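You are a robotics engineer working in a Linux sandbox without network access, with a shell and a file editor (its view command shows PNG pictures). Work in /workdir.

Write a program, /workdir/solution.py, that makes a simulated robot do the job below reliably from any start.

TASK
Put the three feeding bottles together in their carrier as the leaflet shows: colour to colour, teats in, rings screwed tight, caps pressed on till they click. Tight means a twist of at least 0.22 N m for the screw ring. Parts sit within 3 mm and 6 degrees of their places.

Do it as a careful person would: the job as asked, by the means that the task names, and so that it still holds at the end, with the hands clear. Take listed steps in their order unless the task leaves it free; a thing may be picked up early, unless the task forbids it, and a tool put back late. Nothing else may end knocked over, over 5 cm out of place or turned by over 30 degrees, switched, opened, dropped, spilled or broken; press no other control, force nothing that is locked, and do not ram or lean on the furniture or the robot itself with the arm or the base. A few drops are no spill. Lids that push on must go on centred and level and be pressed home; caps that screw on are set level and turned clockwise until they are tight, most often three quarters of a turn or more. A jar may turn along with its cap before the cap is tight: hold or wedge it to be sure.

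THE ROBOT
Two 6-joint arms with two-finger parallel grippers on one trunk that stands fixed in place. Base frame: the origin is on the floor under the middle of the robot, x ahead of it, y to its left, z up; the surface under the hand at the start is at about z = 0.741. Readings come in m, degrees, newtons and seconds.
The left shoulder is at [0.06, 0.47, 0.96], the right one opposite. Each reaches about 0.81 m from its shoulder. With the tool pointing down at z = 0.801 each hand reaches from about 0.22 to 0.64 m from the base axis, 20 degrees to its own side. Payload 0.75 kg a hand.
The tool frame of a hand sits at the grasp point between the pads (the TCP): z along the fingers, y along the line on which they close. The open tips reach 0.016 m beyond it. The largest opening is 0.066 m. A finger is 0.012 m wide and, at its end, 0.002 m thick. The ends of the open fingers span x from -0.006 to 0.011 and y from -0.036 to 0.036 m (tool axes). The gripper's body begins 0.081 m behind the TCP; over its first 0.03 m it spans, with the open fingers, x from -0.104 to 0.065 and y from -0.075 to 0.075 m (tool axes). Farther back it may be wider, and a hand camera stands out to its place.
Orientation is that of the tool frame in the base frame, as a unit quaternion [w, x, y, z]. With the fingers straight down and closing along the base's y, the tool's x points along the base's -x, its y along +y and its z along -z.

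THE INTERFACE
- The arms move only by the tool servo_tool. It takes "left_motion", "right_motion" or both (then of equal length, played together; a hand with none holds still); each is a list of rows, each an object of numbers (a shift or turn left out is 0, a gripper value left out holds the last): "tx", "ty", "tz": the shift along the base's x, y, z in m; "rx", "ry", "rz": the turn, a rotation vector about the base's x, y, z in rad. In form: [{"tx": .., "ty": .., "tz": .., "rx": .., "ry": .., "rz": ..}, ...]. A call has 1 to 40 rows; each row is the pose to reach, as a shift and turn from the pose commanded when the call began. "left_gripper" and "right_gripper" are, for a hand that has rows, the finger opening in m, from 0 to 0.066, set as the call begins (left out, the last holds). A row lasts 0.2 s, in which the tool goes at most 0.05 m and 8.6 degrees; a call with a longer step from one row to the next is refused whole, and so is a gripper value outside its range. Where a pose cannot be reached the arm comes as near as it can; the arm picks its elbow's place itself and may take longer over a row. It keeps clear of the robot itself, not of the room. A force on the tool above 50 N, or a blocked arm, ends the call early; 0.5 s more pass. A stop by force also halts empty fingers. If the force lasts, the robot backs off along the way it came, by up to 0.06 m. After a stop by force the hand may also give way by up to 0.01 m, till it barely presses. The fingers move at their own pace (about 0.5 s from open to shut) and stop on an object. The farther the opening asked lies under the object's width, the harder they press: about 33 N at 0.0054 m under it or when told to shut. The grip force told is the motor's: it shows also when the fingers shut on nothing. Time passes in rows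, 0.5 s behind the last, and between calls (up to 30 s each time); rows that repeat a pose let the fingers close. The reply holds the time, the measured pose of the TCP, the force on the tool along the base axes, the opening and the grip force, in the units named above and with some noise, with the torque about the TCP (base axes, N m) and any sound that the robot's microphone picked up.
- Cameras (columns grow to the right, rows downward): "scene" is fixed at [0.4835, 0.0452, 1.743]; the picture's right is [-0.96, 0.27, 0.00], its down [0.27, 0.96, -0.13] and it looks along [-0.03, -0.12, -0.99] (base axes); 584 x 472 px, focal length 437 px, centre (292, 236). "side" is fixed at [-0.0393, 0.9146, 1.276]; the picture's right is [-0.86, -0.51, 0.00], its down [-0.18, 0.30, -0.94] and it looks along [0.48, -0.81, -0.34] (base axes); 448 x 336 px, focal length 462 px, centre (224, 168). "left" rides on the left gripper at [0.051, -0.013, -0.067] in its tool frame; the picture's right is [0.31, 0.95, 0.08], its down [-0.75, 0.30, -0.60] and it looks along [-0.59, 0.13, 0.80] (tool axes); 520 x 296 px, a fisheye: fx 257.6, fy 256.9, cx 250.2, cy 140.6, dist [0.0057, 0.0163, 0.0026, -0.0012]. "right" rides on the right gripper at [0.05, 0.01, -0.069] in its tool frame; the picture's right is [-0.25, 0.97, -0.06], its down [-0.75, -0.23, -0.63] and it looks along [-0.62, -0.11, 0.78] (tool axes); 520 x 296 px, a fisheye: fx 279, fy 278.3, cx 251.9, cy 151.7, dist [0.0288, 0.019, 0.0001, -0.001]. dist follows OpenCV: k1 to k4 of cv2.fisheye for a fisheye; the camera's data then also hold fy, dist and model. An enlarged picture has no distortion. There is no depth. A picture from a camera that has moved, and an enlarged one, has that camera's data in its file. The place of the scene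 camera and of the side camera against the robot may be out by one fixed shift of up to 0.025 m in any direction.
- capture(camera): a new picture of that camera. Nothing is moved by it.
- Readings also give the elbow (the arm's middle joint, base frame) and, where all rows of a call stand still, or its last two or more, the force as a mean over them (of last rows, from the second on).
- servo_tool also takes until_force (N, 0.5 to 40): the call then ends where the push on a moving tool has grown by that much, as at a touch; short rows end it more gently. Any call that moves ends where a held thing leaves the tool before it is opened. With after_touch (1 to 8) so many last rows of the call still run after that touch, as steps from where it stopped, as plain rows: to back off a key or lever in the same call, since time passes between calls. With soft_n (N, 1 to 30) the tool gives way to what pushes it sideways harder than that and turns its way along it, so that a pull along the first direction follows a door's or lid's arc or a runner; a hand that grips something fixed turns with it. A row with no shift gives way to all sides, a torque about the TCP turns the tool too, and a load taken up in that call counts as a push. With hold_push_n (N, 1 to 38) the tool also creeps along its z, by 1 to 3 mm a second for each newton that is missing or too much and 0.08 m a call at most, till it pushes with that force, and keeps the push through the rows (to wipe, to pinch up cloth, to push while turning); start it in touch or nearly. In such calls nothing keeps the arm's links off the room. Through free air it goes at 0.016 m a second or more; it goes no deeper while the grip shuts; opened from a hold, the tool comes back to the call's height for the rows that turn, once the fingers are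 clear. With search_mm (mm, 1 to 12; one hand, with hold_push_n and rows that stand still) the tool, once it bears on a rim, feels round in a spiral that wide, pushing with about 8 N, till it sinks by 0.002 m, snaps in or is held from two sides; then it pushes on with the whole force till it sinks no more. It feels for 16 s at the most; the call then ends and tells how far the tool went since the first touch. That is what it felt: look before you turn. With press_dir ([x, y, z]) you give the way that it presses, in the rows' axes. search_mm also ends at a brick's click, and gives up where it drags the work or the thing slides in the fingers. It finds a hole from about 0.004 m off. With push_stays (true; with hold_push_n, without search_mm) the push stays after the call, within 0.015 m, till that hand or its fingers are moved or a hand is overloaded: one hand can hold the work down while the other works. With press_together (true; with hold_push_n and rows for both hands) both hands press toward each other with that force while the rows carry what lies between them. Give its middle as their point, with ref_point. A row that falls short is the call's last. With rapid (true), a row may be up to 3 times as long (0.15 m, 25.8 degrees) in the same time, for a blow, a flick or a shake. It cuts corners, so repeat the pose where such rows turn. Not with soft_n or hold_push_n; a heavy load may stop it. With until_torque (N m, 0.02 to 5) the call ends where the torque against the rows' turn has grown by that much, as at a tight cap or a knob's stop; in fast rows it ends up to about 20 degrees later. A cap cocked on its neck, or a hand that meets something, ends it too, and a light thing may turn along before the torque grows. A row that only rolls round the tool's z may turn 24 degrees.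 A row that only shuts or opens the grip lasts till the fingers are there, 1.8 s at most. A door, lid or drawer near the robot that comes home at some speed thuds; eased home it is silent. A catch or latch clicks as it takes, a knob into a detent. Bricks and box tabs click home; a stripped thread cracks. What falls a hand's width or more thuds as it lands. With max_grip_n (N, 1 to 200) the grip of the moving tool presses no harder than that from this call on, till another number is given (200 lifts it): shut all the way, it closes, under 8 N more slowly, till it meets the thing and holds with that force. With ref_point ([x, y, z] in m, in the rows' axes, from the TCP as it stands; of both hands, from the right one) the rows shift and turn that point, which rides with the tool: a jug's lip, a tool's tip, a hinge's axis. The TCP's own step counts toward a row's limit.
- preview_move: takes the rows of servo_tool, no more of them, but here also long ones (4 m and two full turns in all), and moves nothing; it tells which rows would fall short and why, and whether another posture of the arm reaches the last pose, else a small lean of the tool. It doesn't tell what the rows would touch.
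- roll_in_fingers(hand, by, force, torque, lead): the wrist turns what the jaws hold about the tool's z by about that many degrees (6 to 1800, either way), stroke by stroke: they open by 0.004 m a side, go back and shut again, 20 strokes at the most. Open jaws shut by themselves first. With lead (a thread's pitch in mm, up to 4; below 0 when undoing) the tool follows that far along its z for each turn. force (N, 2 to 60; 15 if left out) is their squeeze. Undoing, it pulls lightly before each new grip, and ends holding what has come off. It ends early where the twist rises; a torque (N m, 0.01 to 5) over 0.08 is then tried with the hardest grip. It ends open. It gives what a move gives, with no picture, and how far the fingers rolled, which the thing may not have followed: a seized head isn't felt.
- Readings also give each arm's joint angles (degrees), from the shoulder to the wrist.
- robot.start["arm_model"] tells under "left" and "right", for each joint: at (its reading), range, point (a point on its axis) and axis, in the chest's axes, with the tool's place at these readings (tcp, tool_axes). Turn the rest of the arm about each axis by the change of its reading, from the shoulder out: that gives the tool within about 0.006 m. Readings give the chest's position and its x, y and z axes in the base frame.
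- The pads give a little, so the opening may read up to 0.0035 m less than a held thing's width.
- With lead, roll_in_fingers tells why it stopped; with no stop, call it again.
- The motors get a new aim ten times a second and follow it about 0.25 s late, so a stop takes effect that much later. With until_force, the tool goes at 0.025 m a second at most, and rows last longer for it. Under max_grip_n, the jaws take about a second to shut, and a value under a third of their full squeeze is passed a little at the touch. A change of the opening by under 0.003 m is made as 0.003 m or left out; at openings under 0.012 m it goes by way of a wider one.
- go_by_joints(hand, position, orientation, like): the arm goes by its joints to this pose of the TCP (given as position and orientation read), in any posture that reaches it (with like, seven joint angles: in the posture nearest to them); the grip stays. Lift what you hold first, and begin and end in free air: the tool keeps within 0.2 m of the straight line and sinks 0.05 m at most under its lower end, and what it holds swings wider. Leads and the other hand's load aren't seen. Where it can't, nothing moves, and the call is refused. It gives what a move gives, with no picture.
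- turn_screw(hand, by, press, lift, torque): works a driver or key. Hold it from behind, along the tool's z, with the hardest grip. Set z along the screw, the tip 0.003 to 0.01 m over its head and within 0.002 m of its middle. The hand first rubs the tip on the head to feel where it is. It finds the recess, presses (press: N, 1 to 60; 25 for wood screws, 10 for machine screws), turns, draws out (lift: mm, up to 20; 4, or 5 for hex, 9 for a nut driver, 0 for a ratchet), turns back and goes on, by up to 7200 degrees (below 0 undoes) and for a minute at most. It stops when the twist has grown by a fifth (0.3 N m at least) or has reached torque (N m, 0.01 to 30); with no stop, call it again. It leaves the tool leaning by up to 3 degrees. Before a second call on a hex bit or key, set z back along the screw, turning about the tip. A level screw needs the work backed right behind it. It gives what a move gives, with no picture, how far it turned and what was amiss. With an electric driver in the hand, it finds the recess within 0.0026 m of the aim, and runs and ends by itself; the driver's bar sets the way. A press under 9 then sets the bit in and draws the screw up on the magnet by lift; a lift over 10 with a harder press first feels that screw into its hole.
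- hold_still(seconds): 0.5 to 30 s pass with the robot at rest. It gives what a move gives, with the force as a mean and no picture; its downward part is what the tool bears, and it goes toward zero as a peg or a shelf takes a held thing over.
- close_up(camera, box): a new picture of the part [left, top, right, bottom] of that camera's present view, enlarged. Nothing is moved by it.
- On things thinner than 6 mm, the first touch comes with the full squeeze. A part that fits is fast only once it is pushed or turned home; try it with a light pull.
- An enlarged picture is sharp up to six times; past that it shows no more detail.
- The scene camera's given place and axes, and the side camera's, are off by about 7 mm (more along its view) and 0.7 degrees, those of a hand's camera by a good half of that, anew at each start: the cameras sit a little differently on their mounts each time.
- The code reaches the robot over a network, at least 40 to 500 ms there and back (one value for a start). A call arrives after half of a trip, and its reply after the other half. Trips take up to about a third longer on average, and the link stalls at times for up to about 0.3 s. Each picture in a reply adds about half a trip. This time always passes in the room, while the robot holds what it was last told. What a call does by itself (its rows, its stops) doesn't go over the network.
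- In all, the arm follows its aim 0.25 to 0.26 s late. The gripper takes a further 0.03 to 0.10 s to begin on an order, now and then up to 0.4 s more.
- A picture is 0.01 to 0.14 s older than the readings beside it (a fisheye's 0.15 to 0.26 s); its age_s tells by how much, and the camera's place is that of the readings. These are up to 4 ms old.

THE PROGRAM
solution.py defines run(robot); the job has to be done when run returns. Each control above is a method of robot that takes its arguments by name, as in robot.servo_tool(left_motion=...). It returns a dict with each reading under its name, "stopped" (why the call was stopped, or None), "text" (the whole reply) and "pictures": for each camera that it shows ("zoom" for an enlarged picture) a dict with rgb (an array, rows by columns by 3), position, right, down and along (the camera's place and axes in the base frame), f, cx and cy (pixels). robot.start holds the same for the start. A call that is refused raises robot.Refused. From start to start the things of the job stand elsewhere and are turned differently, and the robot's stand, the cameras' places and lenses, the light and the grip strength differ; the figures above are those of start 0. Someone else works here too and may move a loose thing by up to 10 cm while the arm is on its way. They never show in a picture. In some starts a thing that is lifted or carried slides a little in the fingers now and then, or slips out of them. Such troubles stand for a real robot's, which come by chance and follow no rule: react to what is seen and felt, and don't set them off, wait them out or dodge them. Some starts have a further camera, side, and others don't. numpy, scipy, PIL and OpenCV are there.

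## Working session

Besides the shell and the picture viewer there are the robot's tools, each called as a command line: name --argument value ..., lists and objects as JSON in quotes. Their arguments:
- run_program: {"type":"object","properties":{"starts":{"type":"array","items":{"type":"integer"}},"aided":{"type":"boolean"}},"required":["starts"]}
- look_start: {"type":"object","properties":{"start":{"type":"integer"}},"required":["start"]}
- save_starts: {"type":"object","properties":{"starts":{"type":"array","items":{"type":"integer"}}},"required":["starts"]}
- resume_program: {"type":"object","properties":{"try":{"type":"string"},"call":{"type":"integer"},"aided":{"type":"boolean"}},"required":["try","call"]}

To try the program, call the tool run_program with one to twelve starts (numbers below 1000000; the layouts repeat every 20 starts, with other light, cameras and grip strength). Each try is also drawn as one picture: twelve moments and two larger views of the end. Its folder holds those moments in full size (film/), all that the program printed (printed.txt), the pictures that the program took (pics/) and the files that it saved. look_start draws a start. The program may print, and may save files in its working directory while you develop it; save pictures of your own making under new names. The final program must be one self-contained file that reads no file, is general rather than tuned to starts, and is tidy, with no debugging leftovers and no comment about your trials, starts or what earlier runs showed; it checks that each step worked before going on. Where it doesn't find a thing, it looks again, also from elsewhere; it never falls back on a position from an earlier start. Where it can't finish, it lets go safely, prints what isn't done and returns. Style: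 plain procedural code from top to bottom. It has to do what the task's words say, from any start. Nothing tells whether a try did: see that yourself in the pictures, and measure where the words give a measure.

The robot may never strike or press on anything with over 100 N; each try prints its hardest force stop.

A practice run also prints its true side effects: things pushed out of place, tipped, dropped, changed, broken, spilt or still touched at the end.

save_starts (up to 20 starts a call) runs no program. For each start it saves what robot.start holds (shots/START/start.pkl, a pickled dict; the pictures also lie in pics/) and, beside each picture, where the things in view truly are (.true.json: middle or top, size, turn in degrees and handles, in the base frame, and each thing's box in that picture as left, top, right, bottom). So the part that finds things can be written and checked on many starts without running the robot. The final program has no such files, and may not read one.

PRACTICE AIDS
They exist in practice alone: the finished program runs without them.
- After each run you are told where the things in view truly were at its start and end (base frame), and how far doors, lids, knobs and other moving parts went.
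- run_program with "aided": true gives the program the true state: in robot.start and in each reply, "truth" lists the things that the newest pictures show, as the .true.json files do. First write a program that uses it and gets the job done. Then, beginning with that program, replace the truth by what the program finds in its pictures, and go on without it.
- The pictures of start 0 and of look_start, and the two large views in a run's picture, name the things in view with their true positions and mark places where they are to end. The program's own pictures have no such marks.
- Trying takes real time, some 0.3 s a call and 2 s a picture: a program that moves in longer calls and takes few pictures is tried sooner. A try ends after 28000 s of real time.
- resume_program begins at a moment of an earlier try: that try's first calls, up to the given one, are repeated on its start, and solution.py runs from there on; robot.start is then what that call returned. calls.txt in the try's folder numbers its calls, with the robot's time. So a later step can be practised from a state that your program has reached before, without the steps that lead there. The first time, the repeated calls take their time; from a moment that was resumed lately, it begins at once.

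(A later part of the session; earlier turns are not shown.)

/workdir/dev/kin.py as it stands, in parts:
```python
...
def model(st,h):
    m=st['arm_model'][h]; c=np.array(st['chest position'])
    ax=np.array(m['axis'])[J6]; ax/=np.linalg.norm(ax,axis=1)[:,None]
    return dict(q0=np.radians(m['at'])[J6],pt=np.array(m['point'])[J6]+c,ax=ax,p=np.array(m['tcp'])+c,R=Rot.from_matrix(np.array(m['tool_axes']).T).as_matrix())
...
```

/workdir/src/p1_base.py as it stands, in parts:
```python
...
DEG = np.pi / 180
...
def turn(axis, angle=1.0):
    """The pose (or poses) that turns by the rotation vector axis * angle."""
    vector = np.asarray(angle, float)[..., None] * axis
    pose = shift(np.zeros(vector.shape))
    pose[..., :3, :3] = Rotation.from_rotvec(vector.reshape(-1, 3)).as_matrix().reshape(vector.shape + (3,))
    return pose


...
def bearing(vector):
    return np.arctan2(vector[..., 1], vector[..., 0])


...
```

```bash
cd /workdir && ls -la . src dev runs && cat src/p1_base.py
```

```text
.:
total 48
drwxr-xr-x  9 agent agent  4096 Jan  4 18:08 .
drwxr-xr-x 22 root  root   4096 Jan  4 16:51 ..
drwxr-xr-x  2 agent agent  4096 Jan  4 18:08 dev
drwxr-xr-x  2 agent agent  4096 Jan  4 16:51 pics
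drwxr-xr-x 17 agent agent  4096 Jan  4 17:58 runs
drwxr-xr-x 29 agent agent  4096 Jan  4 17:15 shots
-rw-r--r--  1 agent agent 11471 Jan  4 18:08 solution.py
drwxr-xr-x  2 agent agent  4096 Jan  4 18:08 src
drwxr-xr-x  3 agent agent  4096 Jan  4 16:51 start0
drwxr-xr-x  2 agent agent  4096 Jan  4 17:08 v

dev:
total 380
drwxr-xr-x 2 agent agent   4096 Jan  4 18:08 .
drwxr-xr-x 9 agent agent   4096 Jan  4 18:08 ..
-rw-r--r-- 1 agent agent   1084 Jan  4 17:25 a1.py
-rw-r--r-- 1 agent agent    302 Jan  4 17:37 a10.py
-rw-r--r-- 1 agent agent    523 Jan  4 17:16 a2.py
-rw-r--r-- 1 agent agent    274 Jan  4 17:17 a3.py
-rw-r--r-- 1 agent agent   8547 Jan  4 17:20 a4.pkl
-rw-r--r-- 1 agent agent   1467 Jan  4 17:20 a4.py
-rw-r--r-- 1 agent agent 244462 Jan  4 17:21 a5.pkl
-rw-r--r-- 1 agent agent   4544 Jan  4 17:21 a5.py
-rw-r--r-- 1 agent agent   1735 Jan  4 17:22 a6.py
-rw-r--r-- 1 agent agent    391 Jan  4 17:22 a7.py
-rw-r--r-- 1 agent agent   1175 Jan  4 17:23 a8.py
-rw-r--r-- 1 agent agent   1440 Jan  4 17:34 a9.py
-rw-r--r-- 1 agent agent   2020 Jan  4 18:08 c1.py
-rw-r--r-- 1 agent agent    354 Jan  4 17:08 common.py
-rw-r--r-- 1 agent agent   2027 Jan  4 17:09 e1.py
-rw-r--r-- 1 agent agent   2866 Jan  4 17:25 e2.py
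-rw-r--r-- 1 agent agent   3029 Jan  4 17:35 e3.py
-rw-r--r-- 1 agent agent   2380 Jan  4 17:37 e4.py
-rw-r--r-- 1 agent agent    935 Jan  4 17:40 e5.py
-rw-r--r-- 1 agent agent   1342 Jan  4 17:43 e6.py
-rw-r--r-- 1 agent agent    833 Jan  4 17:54 e7.py
-rw-r--r-- 1 agent agent   1225 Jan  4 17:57 e8.py
-rw-r--r-- 1 agent agent   1229 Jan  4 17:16 kin.py
-rw-r--r-- 1 agent agent    689 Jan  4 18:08 log.py
-rw-r--r-- 1 agent agent    853 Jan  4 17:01 mont.py
-rw-r--r-- 1 agent agent    594 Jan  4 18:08 t1.py
-rw-r--r-- 1 agent agent   6943 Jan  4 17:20 vis0.py
-rw-r--r-- 1 agent agent   3904 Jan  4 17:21 vis1.py
-rw-r--r-- 1 agent agent   2371 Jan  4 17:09 xlib.py
-rw-r--r-- 1 agent agent   3483 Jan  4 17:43 xmot.py

runs:
total 68
drwxr-xr-x 17 agent agent 4096 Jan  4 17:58 .
drwxr-xr-x  9 agent agent 4096 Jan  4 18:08 ..
drwxr-xr-x  4 agent agent 4096 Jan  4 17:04 002_start0
drwxr-xr-x  4 agent agent 4096 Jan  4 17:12 003_start0
drwxr-xr-x  4 agent agent 4096 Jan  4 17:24 005_start0
drwxr-xr-x  4 agent agent 4096 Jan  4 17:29 006_start0
drwxr-xr-x  4 agent agent 4096 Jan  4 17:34 007_start0
drwxr-xr-x  4 agent agent 4096 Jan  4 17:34 007_start1
drwxr-xr-x  4 agent agent 4096 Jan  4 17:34 007_start2
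drwxr-xr-x  4 agent agent 4096 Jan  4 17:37 008_start1
drwxr-xr-x  4 agent agent 4096 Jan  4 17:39 009_start1
drwxr-xr-x  4 agent agent 4096 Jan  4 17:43 010_start0
drwxr-xr-x  4 agent agent 4096 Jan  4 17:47 011_start0
drwxr-xr-x  3 agent agent 4096 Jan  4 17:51 012_start0
drwxr-xr-x  4 agent agent 4096 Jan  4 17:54 013_start0
drwxr-xr-x  4 agent agent 4096 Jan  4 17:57 014_start0
drwxr-xr-x  4 agent agent 4096 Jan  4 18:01 015_start0

src:
total 20
drwxr-xr-x 2 agent agent 4096 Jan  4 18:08 .
drwxr-xr-x 9 agent agent 4096 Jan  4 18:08 ..
-rw-r--r-- 1 agent agent 8762 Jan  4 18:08 p1_base.py
"""Puts three feeding bottles together in their carrier: bottles, teats, screw rings, caps."""

from itertools import permutations, product
from types import SimpleNamespace as Record

import cv2
import numpy as np
from numpy.linalg import inv, norm
from scipy.spatial.transform import Rotation

X, Y, Z = np.eye(3)
MM = 0.001
DEG = np.pi / 180

# The joints: how far each trails its command, how stiff it is, and how well the force reading tells its lag.
JOINTS = [0, 1, 3, 4, 5, 6]
JOINT_LAG = np.array([0.12, 0.8, 0.43, 0.07, 0.17, 0.15]) * DEG
JOINT_LAG_DOUBT = np.array([0.4, 0.35, 0.25, 0.2, 0.2, 0.5]) * DEG
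JOINT_REVERSAL = np.array([0.04, 0.12, 0.1, 0.1, 0.1, 0.1]) * DEG
JOINT_SAG = np.array([0.0, -0.45, -0.4, 0.0, 0.0, 0.0]) * DEG
JOINT_STIFFNESS = np.array([80.0, 90.0, 90.0, 40.0, 40.0, 15.0])


# ---------------------------------------------------------------- poses

def shift(offset):
    """The pose (or poses) that shifts by the offset."""
    offset = np.asarray(offset, float)
    pose = np.tile(np.eye(4), offset.shape[:-1] + (1, 1))
    pose[..., :3, 3] = offset
    return pose


def turn(axis, angle=1.0):
    """The pose (or poses) that turns by the rotation vector axis * angle."""
    vector = np.asarray(angle, float)[..., None] * axis
    pose = shift(np.zeros(vector.shape))
    pose[..., :3, :3] = Rotation.from_rotvec(vector.reshape(-1, 3)).as_matrix().reshape(vector.shape + (3,))
    return pose


def twist(six):
    return shift(six[:3]) @ turn(six[3:])


def untwist(pose):
    return np.concatenate([pose[..., :3, 3], Rotation.from_matrix(pose[..., :3, :3]).as_rotvec()], -1)


def apply(pose, points):
    """Points (n x 3) as moved by a pose, or by each of several poses."""
    return points @ np.swapaxes(pose[..., :3, :3], -1, -2) + pose[..., None, :3, 3]


def raised(pose, height):
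    return shift(height * Z) @ pose


def lean(pose):
    """The angle between a pose's z axis and the vertical."""
    return np.arccos(np.clip(pose[..., 2, 2], -1, 1))


def bearing(vector):
    return np.arctan2(vector[..., 1], vector[..., 0])


def grid(*values):
    """Every combination of the values, as one flat array for each argument."""
    return [axis.ravel() for axis in np.meshgrid(*values, indexing="ij")]


# ---------------------------------------------------------------- arms

def read_pose(reading, side):
    pose = shift(reading[side + "_position"])
    pose[:3, :3] = Rotation.from_quat(np.roll(reading[side + "_orientation"], -1)).as_matrix()
    return pose


def told_camera_pose(picture):
    pose = shift(picture["position"])
    axes = np.column_stack([picture["right"], picture["down"], picture["along"]])
    pose[:3, :3] = Rotation.from_matrix(axes).as_matrix()
    return pose


def make_arm(start, side):
    """An arm's measures. Its errors are: six joint offsets, the base's shift, the camera's shift and turn."""
    model = start["arm_model"][side]
    _, shoulder, elbow, _, wrist, _ = np.array(model["point"])[JOINTS]
    upper = elbow - shoulder
    outward = turn(Z, model["at"][0] * DEG)[:3, 0]
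    return Record(
        side=side, shoulder=shoulder + start["chest position"],
        upper=norm(upper), fore=norm(wrist - elbow), hand=norm(model["tcp"] - wrist),
        crook=np.arctan2(upper @ outward, upper[2]) - model["at"][1] * DEG,
        limits=np.array(model["range"])[JOINTS] * DEG,
        mount=inv(read_pose(start, side)) @ told_camera_pose(start["pictures"][side]),
        errors=np.zeros(15), lagging=np.zeros(6), held=None, hold=None, parked=False)


def forward(arm, joints):
    q = np.moveaxis(joints, -1, 0)
    return (shift(arm.shoulder) @ turn(Z, q[0]) @ turn(Y, q[1] + arm.crook) @ shift(arm.upper * Z)
            @ turn(Y, q[2] - arm.crook) @ shift(arm.fore * Z)
            @ turn(Z, q[3]) @ turn(Y, q[4]) @ turn(Z, q[5]) @ shift(arm.hand * Z))


def backward(arm, pose):
    wrist = pose[..., :3, 3] - arm.hand * pose[..., :3, 2] - arm.shoulder
    cosine = ((wrist ** 2).sum(-1) - arm.upper ** 2 - arm.fore ** 2) / (2 * arm.upper * arm.fore)
    bend = np.arccos(np.clip(cosine, -1, np.cos(6 * DEG)))
    pitch = (np.arctan2(norm(wrist[..., :2], axis=-1), wrist[..., 2])
             - np.arctan2(arm.fore * np.sin(bend), arm.upper + arm.fore * np.cos(bend)))
    rest = inv(turn(Z, bearing(wrist)) @ turn(Y, pitch + bend)) @ pose
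    return np.stack([bearing(wrist), pitch - arm.crook, bend + arm.crook, bearing(rest[..., :3, 2]),
                     lean(rest), np.arctan2(rest[..., 2, 1], -rest[..., 2, 0])], -1)


def true_pose(arm, joints):
    """Where the tool truly is at these joint readings."""
    return shift(arm.errors[6:9]) @ forward(arm, joints + arm.errors[:6])


def joints_for(arm, pose):
    """The joint readings at which the tool truly has this pose."""
    return backward(arm, shift(-arm.errors[6:9]) @ pose) - arm.errors[:6]


def joints_now(job, arm):
    return backward(arm, read_pose(job.reading, arm.side))


def tool_now(job, arm):
    return true_pose(arm, joints_now(job, arm))


def gap_now(job, arm):
    return job.reading[arm.side + "_finger_gap"]


def strain(arm, pose):
    """How awkward a tool pose is: 0 when easy, 1 with the arm nearly straight, infinite out of reach."""
    joints = joints_for(arm, pose)
    bend = joints[..., 2] - arm.crook
    within = ((joints > arm.limits[:, 0] + 3 * DEG) & (joints < arm.limits[:, 1] - 3 * DEG)).all(-1)
    usable = within & (bend > 22 * DEG) & (bend < 152 * DEG) & (joints[..., 4] > 15 * DEG)
    return np.where(usable, np.clip((62 * DEG - bend) / (40 * DEG), 0, 1) ** 2, np.inf)


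# ---------------------------------------------------------------- moving

def servo(job, arm, steps, gap=None, **options):
    """One servo_tool call; each step is a shift and a rotation vector from the commanded pose."""
    names = ("tx", "ty", "tz", "rx", "ry", "rz")
    options[arm.side + "_motion"] = [dict(zip(names, map(float, step))) for step in steps]
    if gap is not None:
        options[arm.side + "_gripper"] = float(gap)
    job.reading = job.robot.servo_tool(**options)
    arm.parked = False
    if arm.held:
        arm.held.pose = tool_now(job, arm) @ arm.hold
    return job.reading


def command_lead(job, arm, joints):
    """How far the joints' command is ahead of them, from their last movement and the motors' torque."""
    force = job.reading.get(arm.side + "_mean force", job.reading[arm.side + "_wrist_force"])
    wrench = np.concatenate([force, job.reading[arm.side + "_torque"]])
    wrist = forward(arm, joints + 1e-5 * np.eye(7, 6)) @ shift(-arm.hand * Z)
    felt = -(steps_from(wrist[6], wrist[:6]) / 1e-5) @ wrench / JOINT_STIFFNESS
    return np.clip(arm.lagging * JOINT_LAG, felt - JOINT_LAG_DOUBT, felt + JOINT_LAG_DOUBT)


def steps_from(origin, poses):
    """Shifts and rotation vectors, in base axes, that lead from one pose to others."""
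    steps = untwist(poses @ inv(origin))
    steps[..., :3] = poses[..., :3, 3] - origin[..., :3, 3]
    return steps


def path_through(arm, corners, pace):
    """Tool poses along straight lines through the corners, one a row, easing in and out."""
    corners = np.array(corners)
    joints = joints_for(arm, corners)
    legs = steps_from(corners[:-1], corners[1:])
    swing = np.maximum(norm(legs[:, 3:], axis=1), abs(np.diff(joints[:, 5])))
    marks = np.cumsum(np.r_[0, np.maximum(norm(legs[:, :3], axis=1), 0.28 * swing) + 1e-6])
    way = [marks[-1]]
    while way[0] > 0:
        way.insert(0, way[0] - min(pace, 1 * MM + 1.2 * (marks[-1] - way[0]), 8 * MM + 0.5 * way[0]))
    between = np.column_stack([np.interp(way[1:], marks, column) for column in np.c_[joints, corners[:, :3, 3]].T])
    path = true_pose(arm, between[:, :6])
    path[:, :3, 3] = between[:, 6:]
    return path


def move(job, arm, goals, pace=0.04, **options):
    """Takes the tool through the goals, leading each joint by its lag. False if the move was stopped."""
    joints = joints_now(job, arm)
    commands = [joints + command_lead(job, arm, joints)]
    for target in joints_for(arm, path_through(arm, [true_pose(arm, joints), *goals], pace)):
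        arm.lagging = np.clip(arm.lagging + (target - joints) / JOINT_REVERSAL, -1, 1)
        joints = target
        command = target + arm.lagging * JOINT_LAG
        step = steps_from(forward(arm, commands[-1]), forward(arm, command))
        rows = int(max(norm(step[:3]) / 0.047, norm(step[3:]) / (8.3 * DEG))) + 1
        commands.extend(np.linspace(commands[-1], command, rows + 1)[1:])
    poses = forward(arm, np.array(commands + commands[-1:]) + JOINT_SAG)
    for first in range(0, len(poses) - 1, 40):
        if servo(job, arm, steps_from(poses[first], poses[first + 1:first + 41]), **options)["stopped"]:
            return False
    return True
```

```bash
cd /workdir && cat dev/c1.py dev/log.py dev/t1.py dev/common.py dev/mont.py
```

```text
def park_pose(arm,az=55):
    a=-np.sign(arm.shoulder[1])*az*DEG
    return shift(arm.shoulder)@turn(Z,a)@shift([0.17,0,0.03])@turn(Y,np.pi)
WISH=[(0,0,0,0,.22),(1,0,0,-100,.22),(1,-15,20,-30,.22),(0,30,0,0,.22),(0,15,-20,40,.24),(1,0,0,110,.22),(1,30,20,-20,.28),(0,0,-20,-60,.3)]
def run(robot):
    job=Record(robot=robot,reading=robot.start)
    arms=[make_arm(robot.start,s) for s in('left','right')]
    for arm in arms: move(job,arm,[raised(tool_now(job,arm),0.02),park_pose(arm)])
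    r=robot.capture(camera='scene'); pic=r['pictures']['scene']; T=r['truth']; G={x['name']:np.array(x['centre']) for x in T}
    for n in('bottle carrier','bottle drying tray','ring drying tray'):
        c=apply(inv(told_camera_pose(pic)),G[n][None])[0]; u=c[:2]/c[2]*pic['f']+[pic['cx'],pic['cy']]; w=np.array([0.22,0.22*472/584])/c[2]*pic['f']
        u=np.clip(u,w,[584,472]-w)
        robot.close_up(camera='scene',box=[int(x) for x in np.r_[u-w,u+w]])
    for arm in arms:
        tray=min((G['bottle drying tray'],G['ring drying tray']),key=lambda p:norm(p-arm.shoulder))
        if norm(tray-arm.shoulder)>0.75: continue
        if norm((tray-arm.shoulder)[:2])<0.35: tray=G['bottle drying tray']
        for k,out,side,yaw,dist in WISH:
            aim=[tray*.7+G['bottle carrier']*.3,G['bottle carrier']*.6+tray*.4][k]
            az=bearing(aim-arm.shoulder)
            R=turn(Z,az)@turn(X,side*DEG)@turn(Y,np.pi-out*DEG)@turn(Z,yaw*DEG)
            for d in np.arange(dist,0.6,0.01):
                P=shift(aim)@R@shift(-apply(arm.mount,np.array([[0,-0.25*d,d]]))[0])
                if P[2,3]>aim[2]+0.15: break
            while not strain(arm,P)<0.7: P=shift(-0.01*turn(Z,bearing(P[:3,3]-arm.shoulder))[:3,0])@P
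            move(job,arm,[P]); print(arm.side,P[:3,3].round(3),(joints_for(arm,P)/DEG).round(),(steps_from(P,tool_now(job,arm))*np.repeat([1000,57.3],3)).round(1))
            robot.capture(camera=arm.side)
        move(job,arm,[park_pose(arm)])
    robot.capture(camera='scene')
    print(' '*1500)


import pickle as _pickle, time as _time
_run=run
def run(robot):
    LOG=[('start',{},robot.start)]
    def wrap(name):
        def f(**kw):
            r=getattr(robot,name)(**kw); LOG.append((name,kw,r))
            if r.get('stopped') or r.get('heard'): print('      [%d] stopped: %s; heard: %s'%(len(LOG)-1,(r.get('stopped') or '')[:150],r.get('heard')))
            return r
        return f
    proxy=Record(start=robot.start,Refused=robot.Refused,LOG=LOG,**{n:wrap(n) for n in('servo_tool','capture','close_up','hold_still','preview_move','go_by_joints')})
    try: _run(proxy)
    finally:
        _pickle.dump(LOG,open('log.pkl','wb')); print('cpu %.0f s'%_time.process_time())
import sys; sys.path.insert(0,'dev'); sys.path.insert(0,'.')
from common import *
from solution import *
np.set_printoptions(precision=2,suppress=True,linewidth=200)
for s in range(0,20,2):
    st=start(s)
    for h in('left','right'):
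        a=make_arm(st,h); P=read_pose(st,h); q=backward(a,P)
        print(s,h[0],q/DEG-np.array(st['arm_model'][h]['at'])[JOINTS],np.array([a.upper,a.fore,a.hand])*1000,round(a.crook/DEG,2),'pitch %.2f'%((q[1]+q[2]+q[4])/DEG-180),a.mount[:3,3]*1000,a.mount[:3,2],backward(a,park_pose(a))[[1,2,4]]/DEG, st['pictures'][h]['f'],st['pictures'][h]['rgb'].shape)
import json,pickle,glob
import numpy as np
def truth(s):
    t={}
    for f in sorted(glob.glob(f'/workdir/shots/{s}/pics/*.true.json')):
        for x in json.load(open(f))['things']:
            if 'size' in x: t[(x['name'],tuple(x['centre']))]=x
    return list(t.values())
def start(s): return pickle.load(open(f'/workdir/shots/{s}/start.pkl','rb'))
import sys, cv2, numpy as np
def mont(ims, cols, scale=1.0, labels=None):
    ims=[cv2.resize(i,None,fx=scale,fy=scale,interpolation=cv2.INTER_AREA if scale<1 else cv2.INTER_CUBIC) if scale!=1 else i.copy() for i in ims]
    h=max(i.shape[0] for i in ims); w=max(i.shape[1] for i in ims)
    rows=(len(ims)+cols-1)//cols
    out=np.zeros((rows*h,cols*w,3),np.uint8)
    for k,i in enumerate(ims):
        if i.ndim==2: i=cv2.cvtColor(i,cv2.COLOR_GRAY2BGR)
        if labels: cv2.putText(i,str(labels[k]),(3,14),cv2.FONT_HERSHEY_SIMPLEX,0.5,(0,255,255),1)
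        out[(k//cols)*h:(k//cols)*h+i.shape[0],(k%cols)*w:(k%cols)*w+i.shape[1]]=i
    return out
if __name__=='__main__':
    out,cols,scale=sys.argv[1],int(sys.argv[2]),float(sys.argv[3])
    fs=sys.argv[4:]
    cv2.imwrite(out,mont([cv2.imread(f) for f in fs],cols,scale,[f[-28:] for f in fs]))
```

```bash
cd /workdir && cat dev/vis0.py dev/vis1.py
```

```text
import numpy as np, cv2
from scipy.spatial.transform import Rotation as Rot
def frame(R=np.eye(3),p=(0,0,0)):
    T=np.eye(4); T[:3,:3]=R; T[:3,3]=p; return T
def rotz(a): return Rot.from_rotvec([0,0,a]).as_matrix()
inv=np.linalg.inv
def apply(T,P): return P@T[:3,:3].T+T[:3,3]
def view(pic):
    v=dict(pic)
    v['T']=frame(Rot.from_matrix(np.array([pic['right'],pic['down'],pic['along']]).T).as_matrix(),pic['position'])
    v['lab']=cv2.cvtColor(pic['rgb'].astype(np.float32)/255,cv2.COLOR_RGB2Lab)
    return v
def pixels(v,C):
    x,y,z=np.moveaxis(C,-1,0)
    if v.get('model')=='fisheye':
        r=np.hypot(x,y)+1e-12; a=np.arctan2(r,z); k=v['dist']; a2=np.minimum(a*a,2.5)
        g=a*(1+a2*(k[0]+a2*(k[1]+a2*(k[2]+a2*k[3]))))/r
    else: g=1/np.maximum(z,1e-4)
    return np.stack([v['cx']+v['f']*g*x,v['cy']+v.get('fy',v['f'])*g*y],-1)-0.5
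def project(v,P): return pixels(v,apply(inv(v['T']),P))
def sample(img,uv):
    uv=np.asarray(uv,np.float32); sh=uv.shape[:-1]
    u=uv.reshape(sh[0],-1,2)
    return cv2.remap(img,u,None,cv2.INTER_LINEAR,borderMode=cv2.BORDER_REPLICATE).reshape(sh+img.shape[2:])
def ortho(v,T,w,h,res):
    X,Y=np.meshgrid(np.arange(-w,w,res),np.arange(h,-h,-res))
    return sample(v['rgb'],project(v,apply(T,np.stack([X,Y,0*X],-1))))

def loop(a,z,n=2,m=48):
    t=(np.arange(m)+.5)*2*np.pi/m; c,s=np.cos(t),np.sin(t)
    r=a/(abs(c)**n+abs(s)**n)**(1/n)
    return np.stack([r*c,r*s,0*t+z],-1)
def rrect(a,b,r,z):
    P=[]
    for k,(sx,sy) in enumerate(((1,1),(-1,1),(-1,-1),(1,-1))):
        t=np.linspace(0,np.pi/2,5)+k*np.pi/2
        P+=list(np.stack([sx*(a-r)+r*np.cos(t),sy*(b-r)+r*np.sin(t),0*t+z],-1))
    Q=[]
    for k in range(20):
        n=1 if k%5<4 else (30 if k%10==4 else 8)
        Q+=list(np.linspace(P[k],P[(k+1)%20],n,endpoint=False))
    return np.array(Q)
def mesh(loops,marks):
    """edges: A,B ends, N1,N2 the normals of the faces beside, mark >0 for drawn edges"""
    V=np.array(loops)/1000; W=np.roll(V,-1,1)
    N=np.cross(W[1:]-V[:-1],V[1:]-W[:-1]); N/=np.linalg.norm(N,axis=-1,keepdims=True)
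    up=np.zeros_like(V[:1]); up[...,2]=1
    F=np.concatenate([-up,N,up])
    f=lambda *a:np.concatenate([x.reshape(-1,3) for x in a])
    return dict(A=f(V,V[:-1]),B=f(W,V[1:]),N1=f(F[:-1],N),N2=f(F[1:],np.roll(N,1,1)),mark=np.r_[np.repeat(marks,V.shape[1]),np.zeros(N.shape[0]*N.shape[1],int)])
def lathe(prof):
    rows=[];marks=[]
    for k,p in enumerate(prof):
        if k:
            q=prof[k-1]; n=int(max(1,round(abs(p[1]-q[1])/3.5)))
            for u in np.arange(1,n)/n: rows.append(np.array(q[:3])*(1-u)+np.array(p[:3])*u); marks.append(0)
        rows.append(np.array(p[:3],float)); marks.append(p[3])
    m=mesh([loop(*r) for r in rows],marks); m['prof']=np.array(rows); return m
def join(ms): return {k:np.concatenate([m[k] for m in ms]) for k in('A','B','N1','N2','mark')}
def decal(L,mark):
    V=L/1000; up=np.tile([0,0,1.],(len(V),1)); return dict(A=V,B=np.roll(V,-1,0),N1=up,N2=up,mark=np.full(len(V),mark))
def carrier_model(p=(78,33.5,28.8,4.5,120,43,15,2)):
    ms=[mesh([rrect(p[4]-d,p[5]-d,p[6]-d,z) for d,z in((0,0),(0,11),(0,22),(0,36-p[7]),(p[7],36))],[0]*5)]
    for k in(-1,0,1):
        ms+=[decal(loop(p[1],36,p[3])+[k*p[0],0,0],2+k),decal(loop(p[2],36,p[3])+[k*p[0],0,0],5+k)]
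    return join(ms)
def hidden(P,eye,m):
    pr=m['prof']; top=np.argmax(pr[:,1])+1; pr=pr[:top]
    d=eye-P; d/=np.linalg.norm(d,axis=1)[:,None]
    X=(P[:,None]+d[:,None]*np.linspace(0.002,0.06,24)[None,:,None])*1000
    a=np.interp(X[...,2],pr[:,1],pr[:,0],0,0); n=np.interp(X[...,2],pr[:,1],pr[:,2])
    return ((abs(X[...,0])**n+abs(X[...,1])**n)**(1/n)<a-0.7).any(1)
def contour(v,m,Tco):
    eye=inv(Tco)[:3,3]; P=(m['A']+m['B'])/2; d=eye-P
    f1=(d*m['N1']).sum(1)>0; f2=(d*m['N2']).sum(1)>0
    sil=f1!=f2; k=np.flatnonzero(sil|((m['mark']>0)&f1&f2))
    if 'prof' in m: k=k[~hidden(P[k],eye,m)]
    a,b=pixels(v,apply(Tco,m['A'][k])),pixels(v,apply(Tco,m['B'][k]))
    t=(b-a)*np.where(f2[k],1,-1)[:,None]; ln=np.linalg.norm(t,axis=1)+1e-9
    uv=pixels(v,apply(Tco,P[k])); H,W=v['rgb'].shape[:2]
    ok=(uv[:,0]>3)&(uv[:,1]>3)&(uv[:,0]<W-4)&(uv[:,1]<H-4)&(ln>0.3*np.median(ln))
    if 'mask' in v: ok&=sample(v['mask'],uv)==0
    nrm=np.stack([-t[:,1],t[:,0]],-1)/ln[:,None]
    return dict(k=k[ok],P=P[k][ok],uv=uv[ok],n=nrm[ok],g=np.where(sil,0,m['mark'])[k][ok],seen=ok.mean())
def field(v,sig):
    key=('f',sig)
    if key not in v:
        im=cv2.GaussianBlur(v['lab']*np.float32([1,1.5,1.5]),(0,0),0.8)
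        gx,gy=cv2.Sobel(im,-1,1,0)/8,cv2.Sobel(im,-1,0,1)/8
        xx,yy,xy=(gx*gx).sum(2),(gy*gy).sum(2),(gx*gy).sum(2)
        e=xx+yy; den=cv2.dilate(e,np.ones((3,3)))+6
        v[key]=cv2.GaussianBlur(np.dstack([(xx-yy)/den,2*xy/den]),(0,0),sig)
    return v[key]
def shift_search(v,m,Tco,rng,sig=1.0):
    c=contour(v,m,Tco); g=np.arange(-rng,rng+.1,sig); D=np.stack(np.meshgrid(g,g),-1).reshape(-1,2)
    f=sample(field(v,sig),c['uv'][None]+D[:,None]); n=c['n']
    sc=(f[...,0]*(n[:,0]**2-n[:,1]**2)+f[...,1]*2*n[:,0]*n[:,1]).mean(1)
    d=D[sc.argmax()]
    C=apply(Tco,c['P']); J=np.stack([(pixels(v,C+np.cross(e*1e-4,C))-c['uv']).ravel()/1e-4 for e in np.eye(3)],-1)
    w=np.linalg.solve(J.T@J+np.eye(3)*1e4,J.T@np.tile(d,len(C)))
    return frame(Rot.from_rotvec(w).as_matrix())@Tco,sc.max()
def edges(v,c,rng):
    s=np.arange(-rng-1,rng+1.01,0.5); n=c['n']; t=np.stack([n[:,1],-n[:,0]],-1)
    uv=c['uv'][:,None]+n[:,None]*s[None,:,None]
    pr=sum(sample(v['lab'],uv+t[:,None]*o) for o in(-1,0,1))/3*np.float32([1,1.5,1.5])
    g=(pr[:,4:]+pr[:,3:-1]-pr[:,1:-3]-pr[:,:-4])/3; s=s[2:-2]
    mag=np.linalg.norm(g,axis=-1)
    pk=(mag[:,1:-1]>=mag[:,2:])&(mag[:,1:-1]>mag[:,:-2])
    sc=np.where(pk,np.sqrt(mag[:,1:-1])*np.exp(-0.5*(s[1:-1]/(0.6*rng))**2),0); j=sc.argmax(1)+1; i=np.arange(len(j))
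    a,b,d=mag[i,j-1],mag[i,j],mag[i,j+1]
    return s[j]+0.25*(a-d)/np.minimum(a-2*b+d,-1e-6)*(sc.max(1)>0),(sc.max(1)>0)*b*b/(b*b+9)
def twist(x): return frame(Rot.from_rotvec(x[3:]).as_matrix(),x[:3])
def untwist(T): return np.r_[T[:3,3],Rot.from_matrix(T[:3,:3]).as_rotvec()]
def refine(v,m,Tco,sig,ranges=(6,4,3,2,2),T0=None):
    T0=Tco if T0 is None else T0; Pi=np.diag(1/np.array(sig)**2)
    for rng in ranges:
        c=contour(v,m,Tco); d,w=edges(v,c,rng)
        J=np.stack([((pixels(v,apply(Tco@twist(e*1e-5),c['P']))-c['uv'])*c['n']).sum(1)/1e-5 for e in np.eye(6)],-1)
        x=np.zeros(6); x0=untwist(inv(Tco)@T0)
        for sc in(rng,rng/2,rng/3,rng/4,rng/4):
            W=w/(1+((d-J@x)/sc)**2)**2
            H=J.T@(J*W[:,None]); x=np.linalg.solve(H+Pi,J.T@(W*d)+Pi@x0)
        Tco=Tco@twist(x)
    c['res']=d-J@x; c['w']=w
    return Tco,H,W.mean(),c
def draw(v,cs,k=2,box=None):
    im=cv2.resize(v['rgb'][...,::-1],None,fx=k,fy=k,interpolation=cv2.INTER_CUBIC)
    for c in cs:
        for p in c['uv']: cv2.circle(im,tuple(np.round(((p+.5)*k-.5)*16).astype(int)),16,(0,0,255),-1,cv2.LINE_AA,4)
    return im
from vis0 import *
HUE=dict(pink=-5,green=138,blue=262,yellow=82)
def hv(c): a=np.radians(HUE[c]); return np.array([0,np.cos(a),np.sin(a)])
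LIGHT=np.array([1.,0,0])
SH=dict(
 carrier=dict(pitch=78,ro=33.5,ri=28.8,n=4.5,a=120,b=43,r=15,bev=2),
 teat=dict(rs=15,rf=19.7,z0=6.9,z1=9.2,rd=15.6,r2=14.2,r3=10.5,rn=5.3,zn=28,rb=6.2,r4=5,rt=2.5),
 ring=dict(ro=25.2,zb=14,rc=21.6,rt=20.6,ri=16.4),
 cap=dict(r0=24.6,zb=7,r1=24.4,r2=23,r3=19,r4=14,r5=7),
 bottle=dict(a=26,n=4.5,b0=25,b1=33,zs=68,a2=24.5,a3=21.5,zn=84,rn=19.8,ri=16.7,ab=24))
def build(kind,p):
    g=type('P',(),p)
    if kind=='carrier': return carrier_model((g.pitch,g.ro,g.ri,g.n,g.a,g.b,g.r,g.bev))
    M=lambda rows:dict(mesh([loop(*r[:3]) for r in rows],[r[3] for r in rows]),prof=np.array(rows,float)[:,:3])
    if kind=='teat': return M([(g.rs,0,2,0),(g.rs+1,g.z0-.1,2,0),(g.rf,g.z0,2,0),(g.rf,g.z1,2,0),(g.rd,g.z1+.1,2,0),(g.rd,13.5,2,0),(g.r2,19,2,0),(g.r3,24,2,0),((g.r3+g.rn)/2,12+g.zn/2,2,0),(g.rn,g.zn,2,0),(g.rn,31,2,0),(g.rn,34,2,0),(g.rb,37,2,0),(g.r4,40.5,2,0),(g.rt,42,2,0)])
    if kind=='ring': return M([(g.ro,0,2,0),(g.ro,3.5,2,0),(g.ro,7,2,0),(g.ro,10.5,2,0),(g.ro,g.zb,2,0),(g.ro-1.2,g.zb+1,2,0),(g.rc,g.zb+1.1,2,0),(g.rc,20,2,0),(g.rt,21,2,0),(g.ri,20.99,2,1)])
    if kind=='cap': return M([(g.r0,0,2,0),(g.r0,3.5,2,0),(g.r0,g.zb,2,1),(g.r1,11,2,0),(g.r1,15,2,0),(g.r1-.2,19,2,0),(g.r2,24,2,0),(g.r3,30.5,2,0),(g.r4,35,2,0),(g.r5,37.6,2,0),(2,38,2,0)])
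    if kind=='bottle':
        zs=[3,9,15,20]; zt=[40,47,54,61]
        return M([(g.ab,0,g.n,0)]+[(g.a,z,g.n,0) for z in zs]+[(g.a,g.b0,g.n,3),(g.a,g.b1,g.n,4)]+[(g.a,z,g.n,0) for z in zt]+[(g.a,g.zs,g.n,0),(g.a2,76,3.5,0),(g.a3,81,2.4,0),(g.rn,g.zn,2,0),(g.rn,88,2,0),(g.rn,92.5,2,0),(g.rn,97,2,1),(g.ri,96.99,2,2)])
def polar(kind,col):
    """colour step, per edge group, going outward (downward on a wall)"""
    W=np.zeros((8,3))
    if kind=='carrier':
        W[0]=-LIGHT*0.3
        for k,c in enumerate(col): W[1+k]=-hv(c)*1.5; W[4+k]=hv(c)*1.5
    if kind=='teat': W[0]=-hv('yellow')-0.6*LIGHT
    if kind=='ring': W[0]=-hv(col)*1.5; W[1]=LIGHT
    if kind=='cap': W[0]=-hv(col)-LIGHT*.7; W[1]=hv(col)-LIGHT*.7
    if kind=='bottle': W[0]=-hv(col)-LIGHT*.7; W[1]=-LIGHT; W[2]=LIGHT; W[3]=-hv(col)*1.5; W[4]=hv(col)*1.5
    return W
def contour(v,m,Tco,others=()):
    eye=inv(Tco)[:3,3]; P=(m['A']+m['B'])/2; d=eye-P
    f1=(d*m['N1']).sum(1)>0; f2=(d*m['N2']).sum(1)>0
    sil=f1!=f2; k=np.flatnonzero(sil|((m['mark']>0)&f1&f2))
    if 'prof' in m: k=k[~hidden(P[k],eye,m)]
    a,b=pixels(v,apply(Tco,m['A'][k])),pixels(v,apply(Tco,m['B'][k]))
    t=(b-a); ln=np.linalg.norm(t,axis=1)+1e-9
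    uv=pixels(v,apply(Tco,P[k])); H,W=v['rgb'].shape[:2]
    ok=(uv[:,0]>3)&(uv[:,1]>3)&(uv[:,0]<W-4)&(uv[:,1]<H-4)&(ln>0.3*np.median(ln))
    if 'mask' in v: ok&=sample(v['mask'],uv)==0
    for mo,To in others:
        X=inv(To)@Tco; Q=apply(X,P[k]); e=inv(To)[:3,3]; dd=e-Q; dd/=np.linalg.norm(dd,axis=1)[:,None]
        t0=np.maximum(((np.array([0,0,mo['prof'][:,1].max()/2000])-Q)*dd).sum(1)-0.03,0)
        ok&=~hidden(Q+dd*t0[:,None],e,mo)
    nrm=np.stack([-t[:,1],t[:,0]],-1)/ln[:,None]*np.where(f2[k],1,-1)[:,None]
    return dict(k=k[ok],P=P[k][ok],uv=uv[ok],n=nrm[ok],g=np.where(sil,0,m['mark'])[k][ok],seen=ok.mean())
def edges(v,c,pol,rng):
    s=np.arange(-rng-1,rng+1.01,0.5); n=c['n']; t=np.stack([n[:,1],-n[:,0]],-1)
    uv=c['uv'][:,None]+n[:,None]*s[None,:,None]
    pr=(sum(sample(v['lab'],uv+t[:,None]*o) for o in(-1,0,1))/3*pol[c['g']][:,None]).sum(-1)
    mag=np.maximum((pr[:,4:]+pr[:,3:-1]-pr[:,1:-3]-pr[:,:-4])/3,0); s=s[2:-2]
    pk=(mag[:,1:-1]>=mag[:,2:])&(mag[:,1:-1]>mag[:,:-2])
    sc=np.where(pk,np.sqrt(mag[:,1:-1])*np.exp(-0.5*(s[1:-1]/(0.6*rng))**2),0); j=sc.argmax(1)+1; i=np.arange(len(j))
    a,b,d=mag[i,j-1],mag[i,j],mag[i,j+1]
    return s[j]+0.25*(a-d)/np.minimum(a-2*b+d,-1e-6)*(sc.max(1)>0),(sc.max(1)>0)*b*b/(b*b+9)
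```

```bash
cd /workdir && python3 - <<'E'
import re
s=open('src/p1_base.py').read()
s=s.replace('''    outward = turn(Z, model["at"][0] * DEG)[:3, 0]\n''','''    outward = turn(Z, bearing(wrist - shoulder))[:3, 0]\n''')
open('src/p1_base.py','w').write(s)
E
cat src/p1_base.py dev/c1.py dev/log.py > solution.py && python3 dev/t1.py
```

```text
0 l [-122.9    -0.07    0.13   -0.19   -0.12 -122.26] [305.89 299.99 199.74] 11.22 pitch 1.08 [ 51.09 -13.23 -67.31] [-0.59  0.13  0.8 ] [-35.53 134.94  80.6 ] 257.6 (296, 520, 3)
0 r [ 0.03 -0.04  0.06 -0.03 -0.08  0.02] [305.87 299.92 199.73] 11.23 pitch 1.02 [ 47.77   9.54 -68.72] [-0.62 -0.11  0.78] [-35.53 134.94  80.59] 279.0 (296, 520, 3)
2 l [-76.89  -0.05   0.01   0.1   -0.01 -76.8 ] [305.89 299.96 199.82] 11.22 pitch 0.81 [ 53.6   -9.5  -70.17] [-0.59  0.1   0.8 ] [-35.54 134.93  80.61] 272.6 (296, 520, 3)
2 r [ 0.05  0.06 -0.16 -0.1   0.09  0.06] [305.88 300.01 199.83] 11.22 pitch 1.01 [ 55.43   8.59 -70.3 ] [-0.6  -0.16  0.79] [-35.55 134.93  80.62] 275.8 (296, 520, 3)
4 l [93.75  0.05 -0.13  0.04  0.09 93.54] [305.85 300.05 199.78] 11.22 pitch 1.62 [ 50.18 -19.04 -71.44] [-0.56  0.15  0.81] [-35.56 134.93  80.62] 294.3 (296, 520, 3)
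4 r [-0.    0.03 -0.1  -0.02  0.05  0.02] [305.8  300.03 199.83] 11.23 pitch 0.98 [ 48.21  14.65 -67.23] [-0.57 -0.21  0.79] [-35.57 134.93  80.64] 270.7 (296, 520, 3)
6 l [-104.51    0.01   -0.02   -0.23   -0.04 -104.03] [305.81 300.01 199.73] 11.23 pitch 0.96 [ 46.17 -18.14 -69.97] [-0.59  0.15  0.79] [-35.56 134.94  80.62] 265.7 (296, 520, 3)
6 r [ 0.01 -0.08  0.11 -0.11 -0.1   0.13] [305.89 300.02 199.73] 11.23 pitch 0.88 [ 45.09  17.32 -72.07] [-0.59 -0.14  0.8 ] [-35.55 134.95  80.6 ] 256.8 (296, 520, 3)
8 l [-104.46    0.01   -0.01    0.18   -0.08 -103.95] [305.84 300.   199.83] 11.23 pitch 0.91 [ 49.19 -10.16 -66.46] [-0.5   0.16  0.85] [-35.55 134.93  80.63] 278.7 (296, 520, 3)
8 r [-0.04 -0.01 -0.02 -0.   -0.01  0.01] [305.83 300.01 199.73] 11.23 pitch 0.89 [ 51.93  16.37 -69.68] [-0.51 -0.14  0.85] [-35.56 134.95  80.61] 273.8 (296, 520, 3)
10 l [-84.07  -0.01   0.03  -0.08  -0.02 -83.57] [305.81 299.98 199.72] 11.23 pitch 0.89 [ 52.16 -11.44 -66.6 ] [-0.62  0.21  0.76] [-35.55 134.94  80.61] 277.7 (296, 520, 3)
10 r [ 0.02 -0.01  0.02 -0.09 -0.06 -0.02] [305.86 300.01 199.72] 11.23 pitch 0.82 [ 51.79  12.57 -70.14] [-0.52 -0.16  0.84] [-35.55 134.95  80.6 ] 281.8 (296, 520, 3)
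12 l [-80.25  -0.08   0.05   0.11  -0.07 -80.  ] [305.83 300.02 199.72] 11.22 pitch 0.81 [ 49.   -11.98 -71.94] [-0.57  0.17  0.8 ] [-35.55 134.94  80.61] 279.6 (296, 520, 3)
12 r [ 0.06  0.02 -0.1  -0.1   0.02  0.11] [305.85 299.96 199.73] 11.23 pitch 0.91 [ 45.67  16.44 -66.87] [-0.62 -0.21  0.75] [-35.55 134.95  80.6 ] 263.3 (296, 520, 3)
14 l [-109.64   -0.03   -0.     -0.03   -0.   -108.98] [305.86 299.94 199.73] 11.24 pitch 0.99 [ 50.3  -12.56 -67.18] [-0.56  0.17  0.81] [-35.55 134.95  80.6 ] 259.7 (296, 520, 3)
14 r [-0.01 -0.14  0.15 -0.06 -0.12  0.01] [305.85 300.02 199.73] 11.22 pitch 0.91 [ 47.33  10.88 -71.88] [-0.53 -0.19  0.82] [-35.55 134.94  80.61] 278.8 (296, 520, 3)
16 l [-0.65 -0.03  0.23  0.57 -0.25 -0.66] [305.91 299.98 199.73] 11.26 pitch -11.13 [ 55.01 -17.76 -70.42] [-0.64  0.17  0.75] [-35.57 134.98  80.59] 289.5 (296, 520, 3)
16 r [ 0.04 -0.13 -0.05 -0.01  0.16  0.11] [305.87 300.07 199.72] 11.24 pitch -10.78 [ 48.92  14.22 -71.99] [-0.51 -0.18  0.84] [-35.58 134.97  80.61] 291.9 (296, 520, 3)
18 l [-52.47   0.03  -0.03  -0.31   0.03 -52.2 ] [305.82 300.01 199.73] 11.23 pitch 1.08 [ 49.71 -10.39 -68.08] [-0.51  0.18  0.84] [-35.56 134.95  80.61] 262.7 (296, 520, 3)
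18 r [ 0.01 -0.04  0.04 -0.04 -0.06  0.04] [305.88 299.95 199.73] 11.22 pitch 1.02 [ 50.27  16.22 -67.37] [-0.6  -0.17  0.78] [-35.53 134.94  80.59] 279.6 (296, 520, 3)
```

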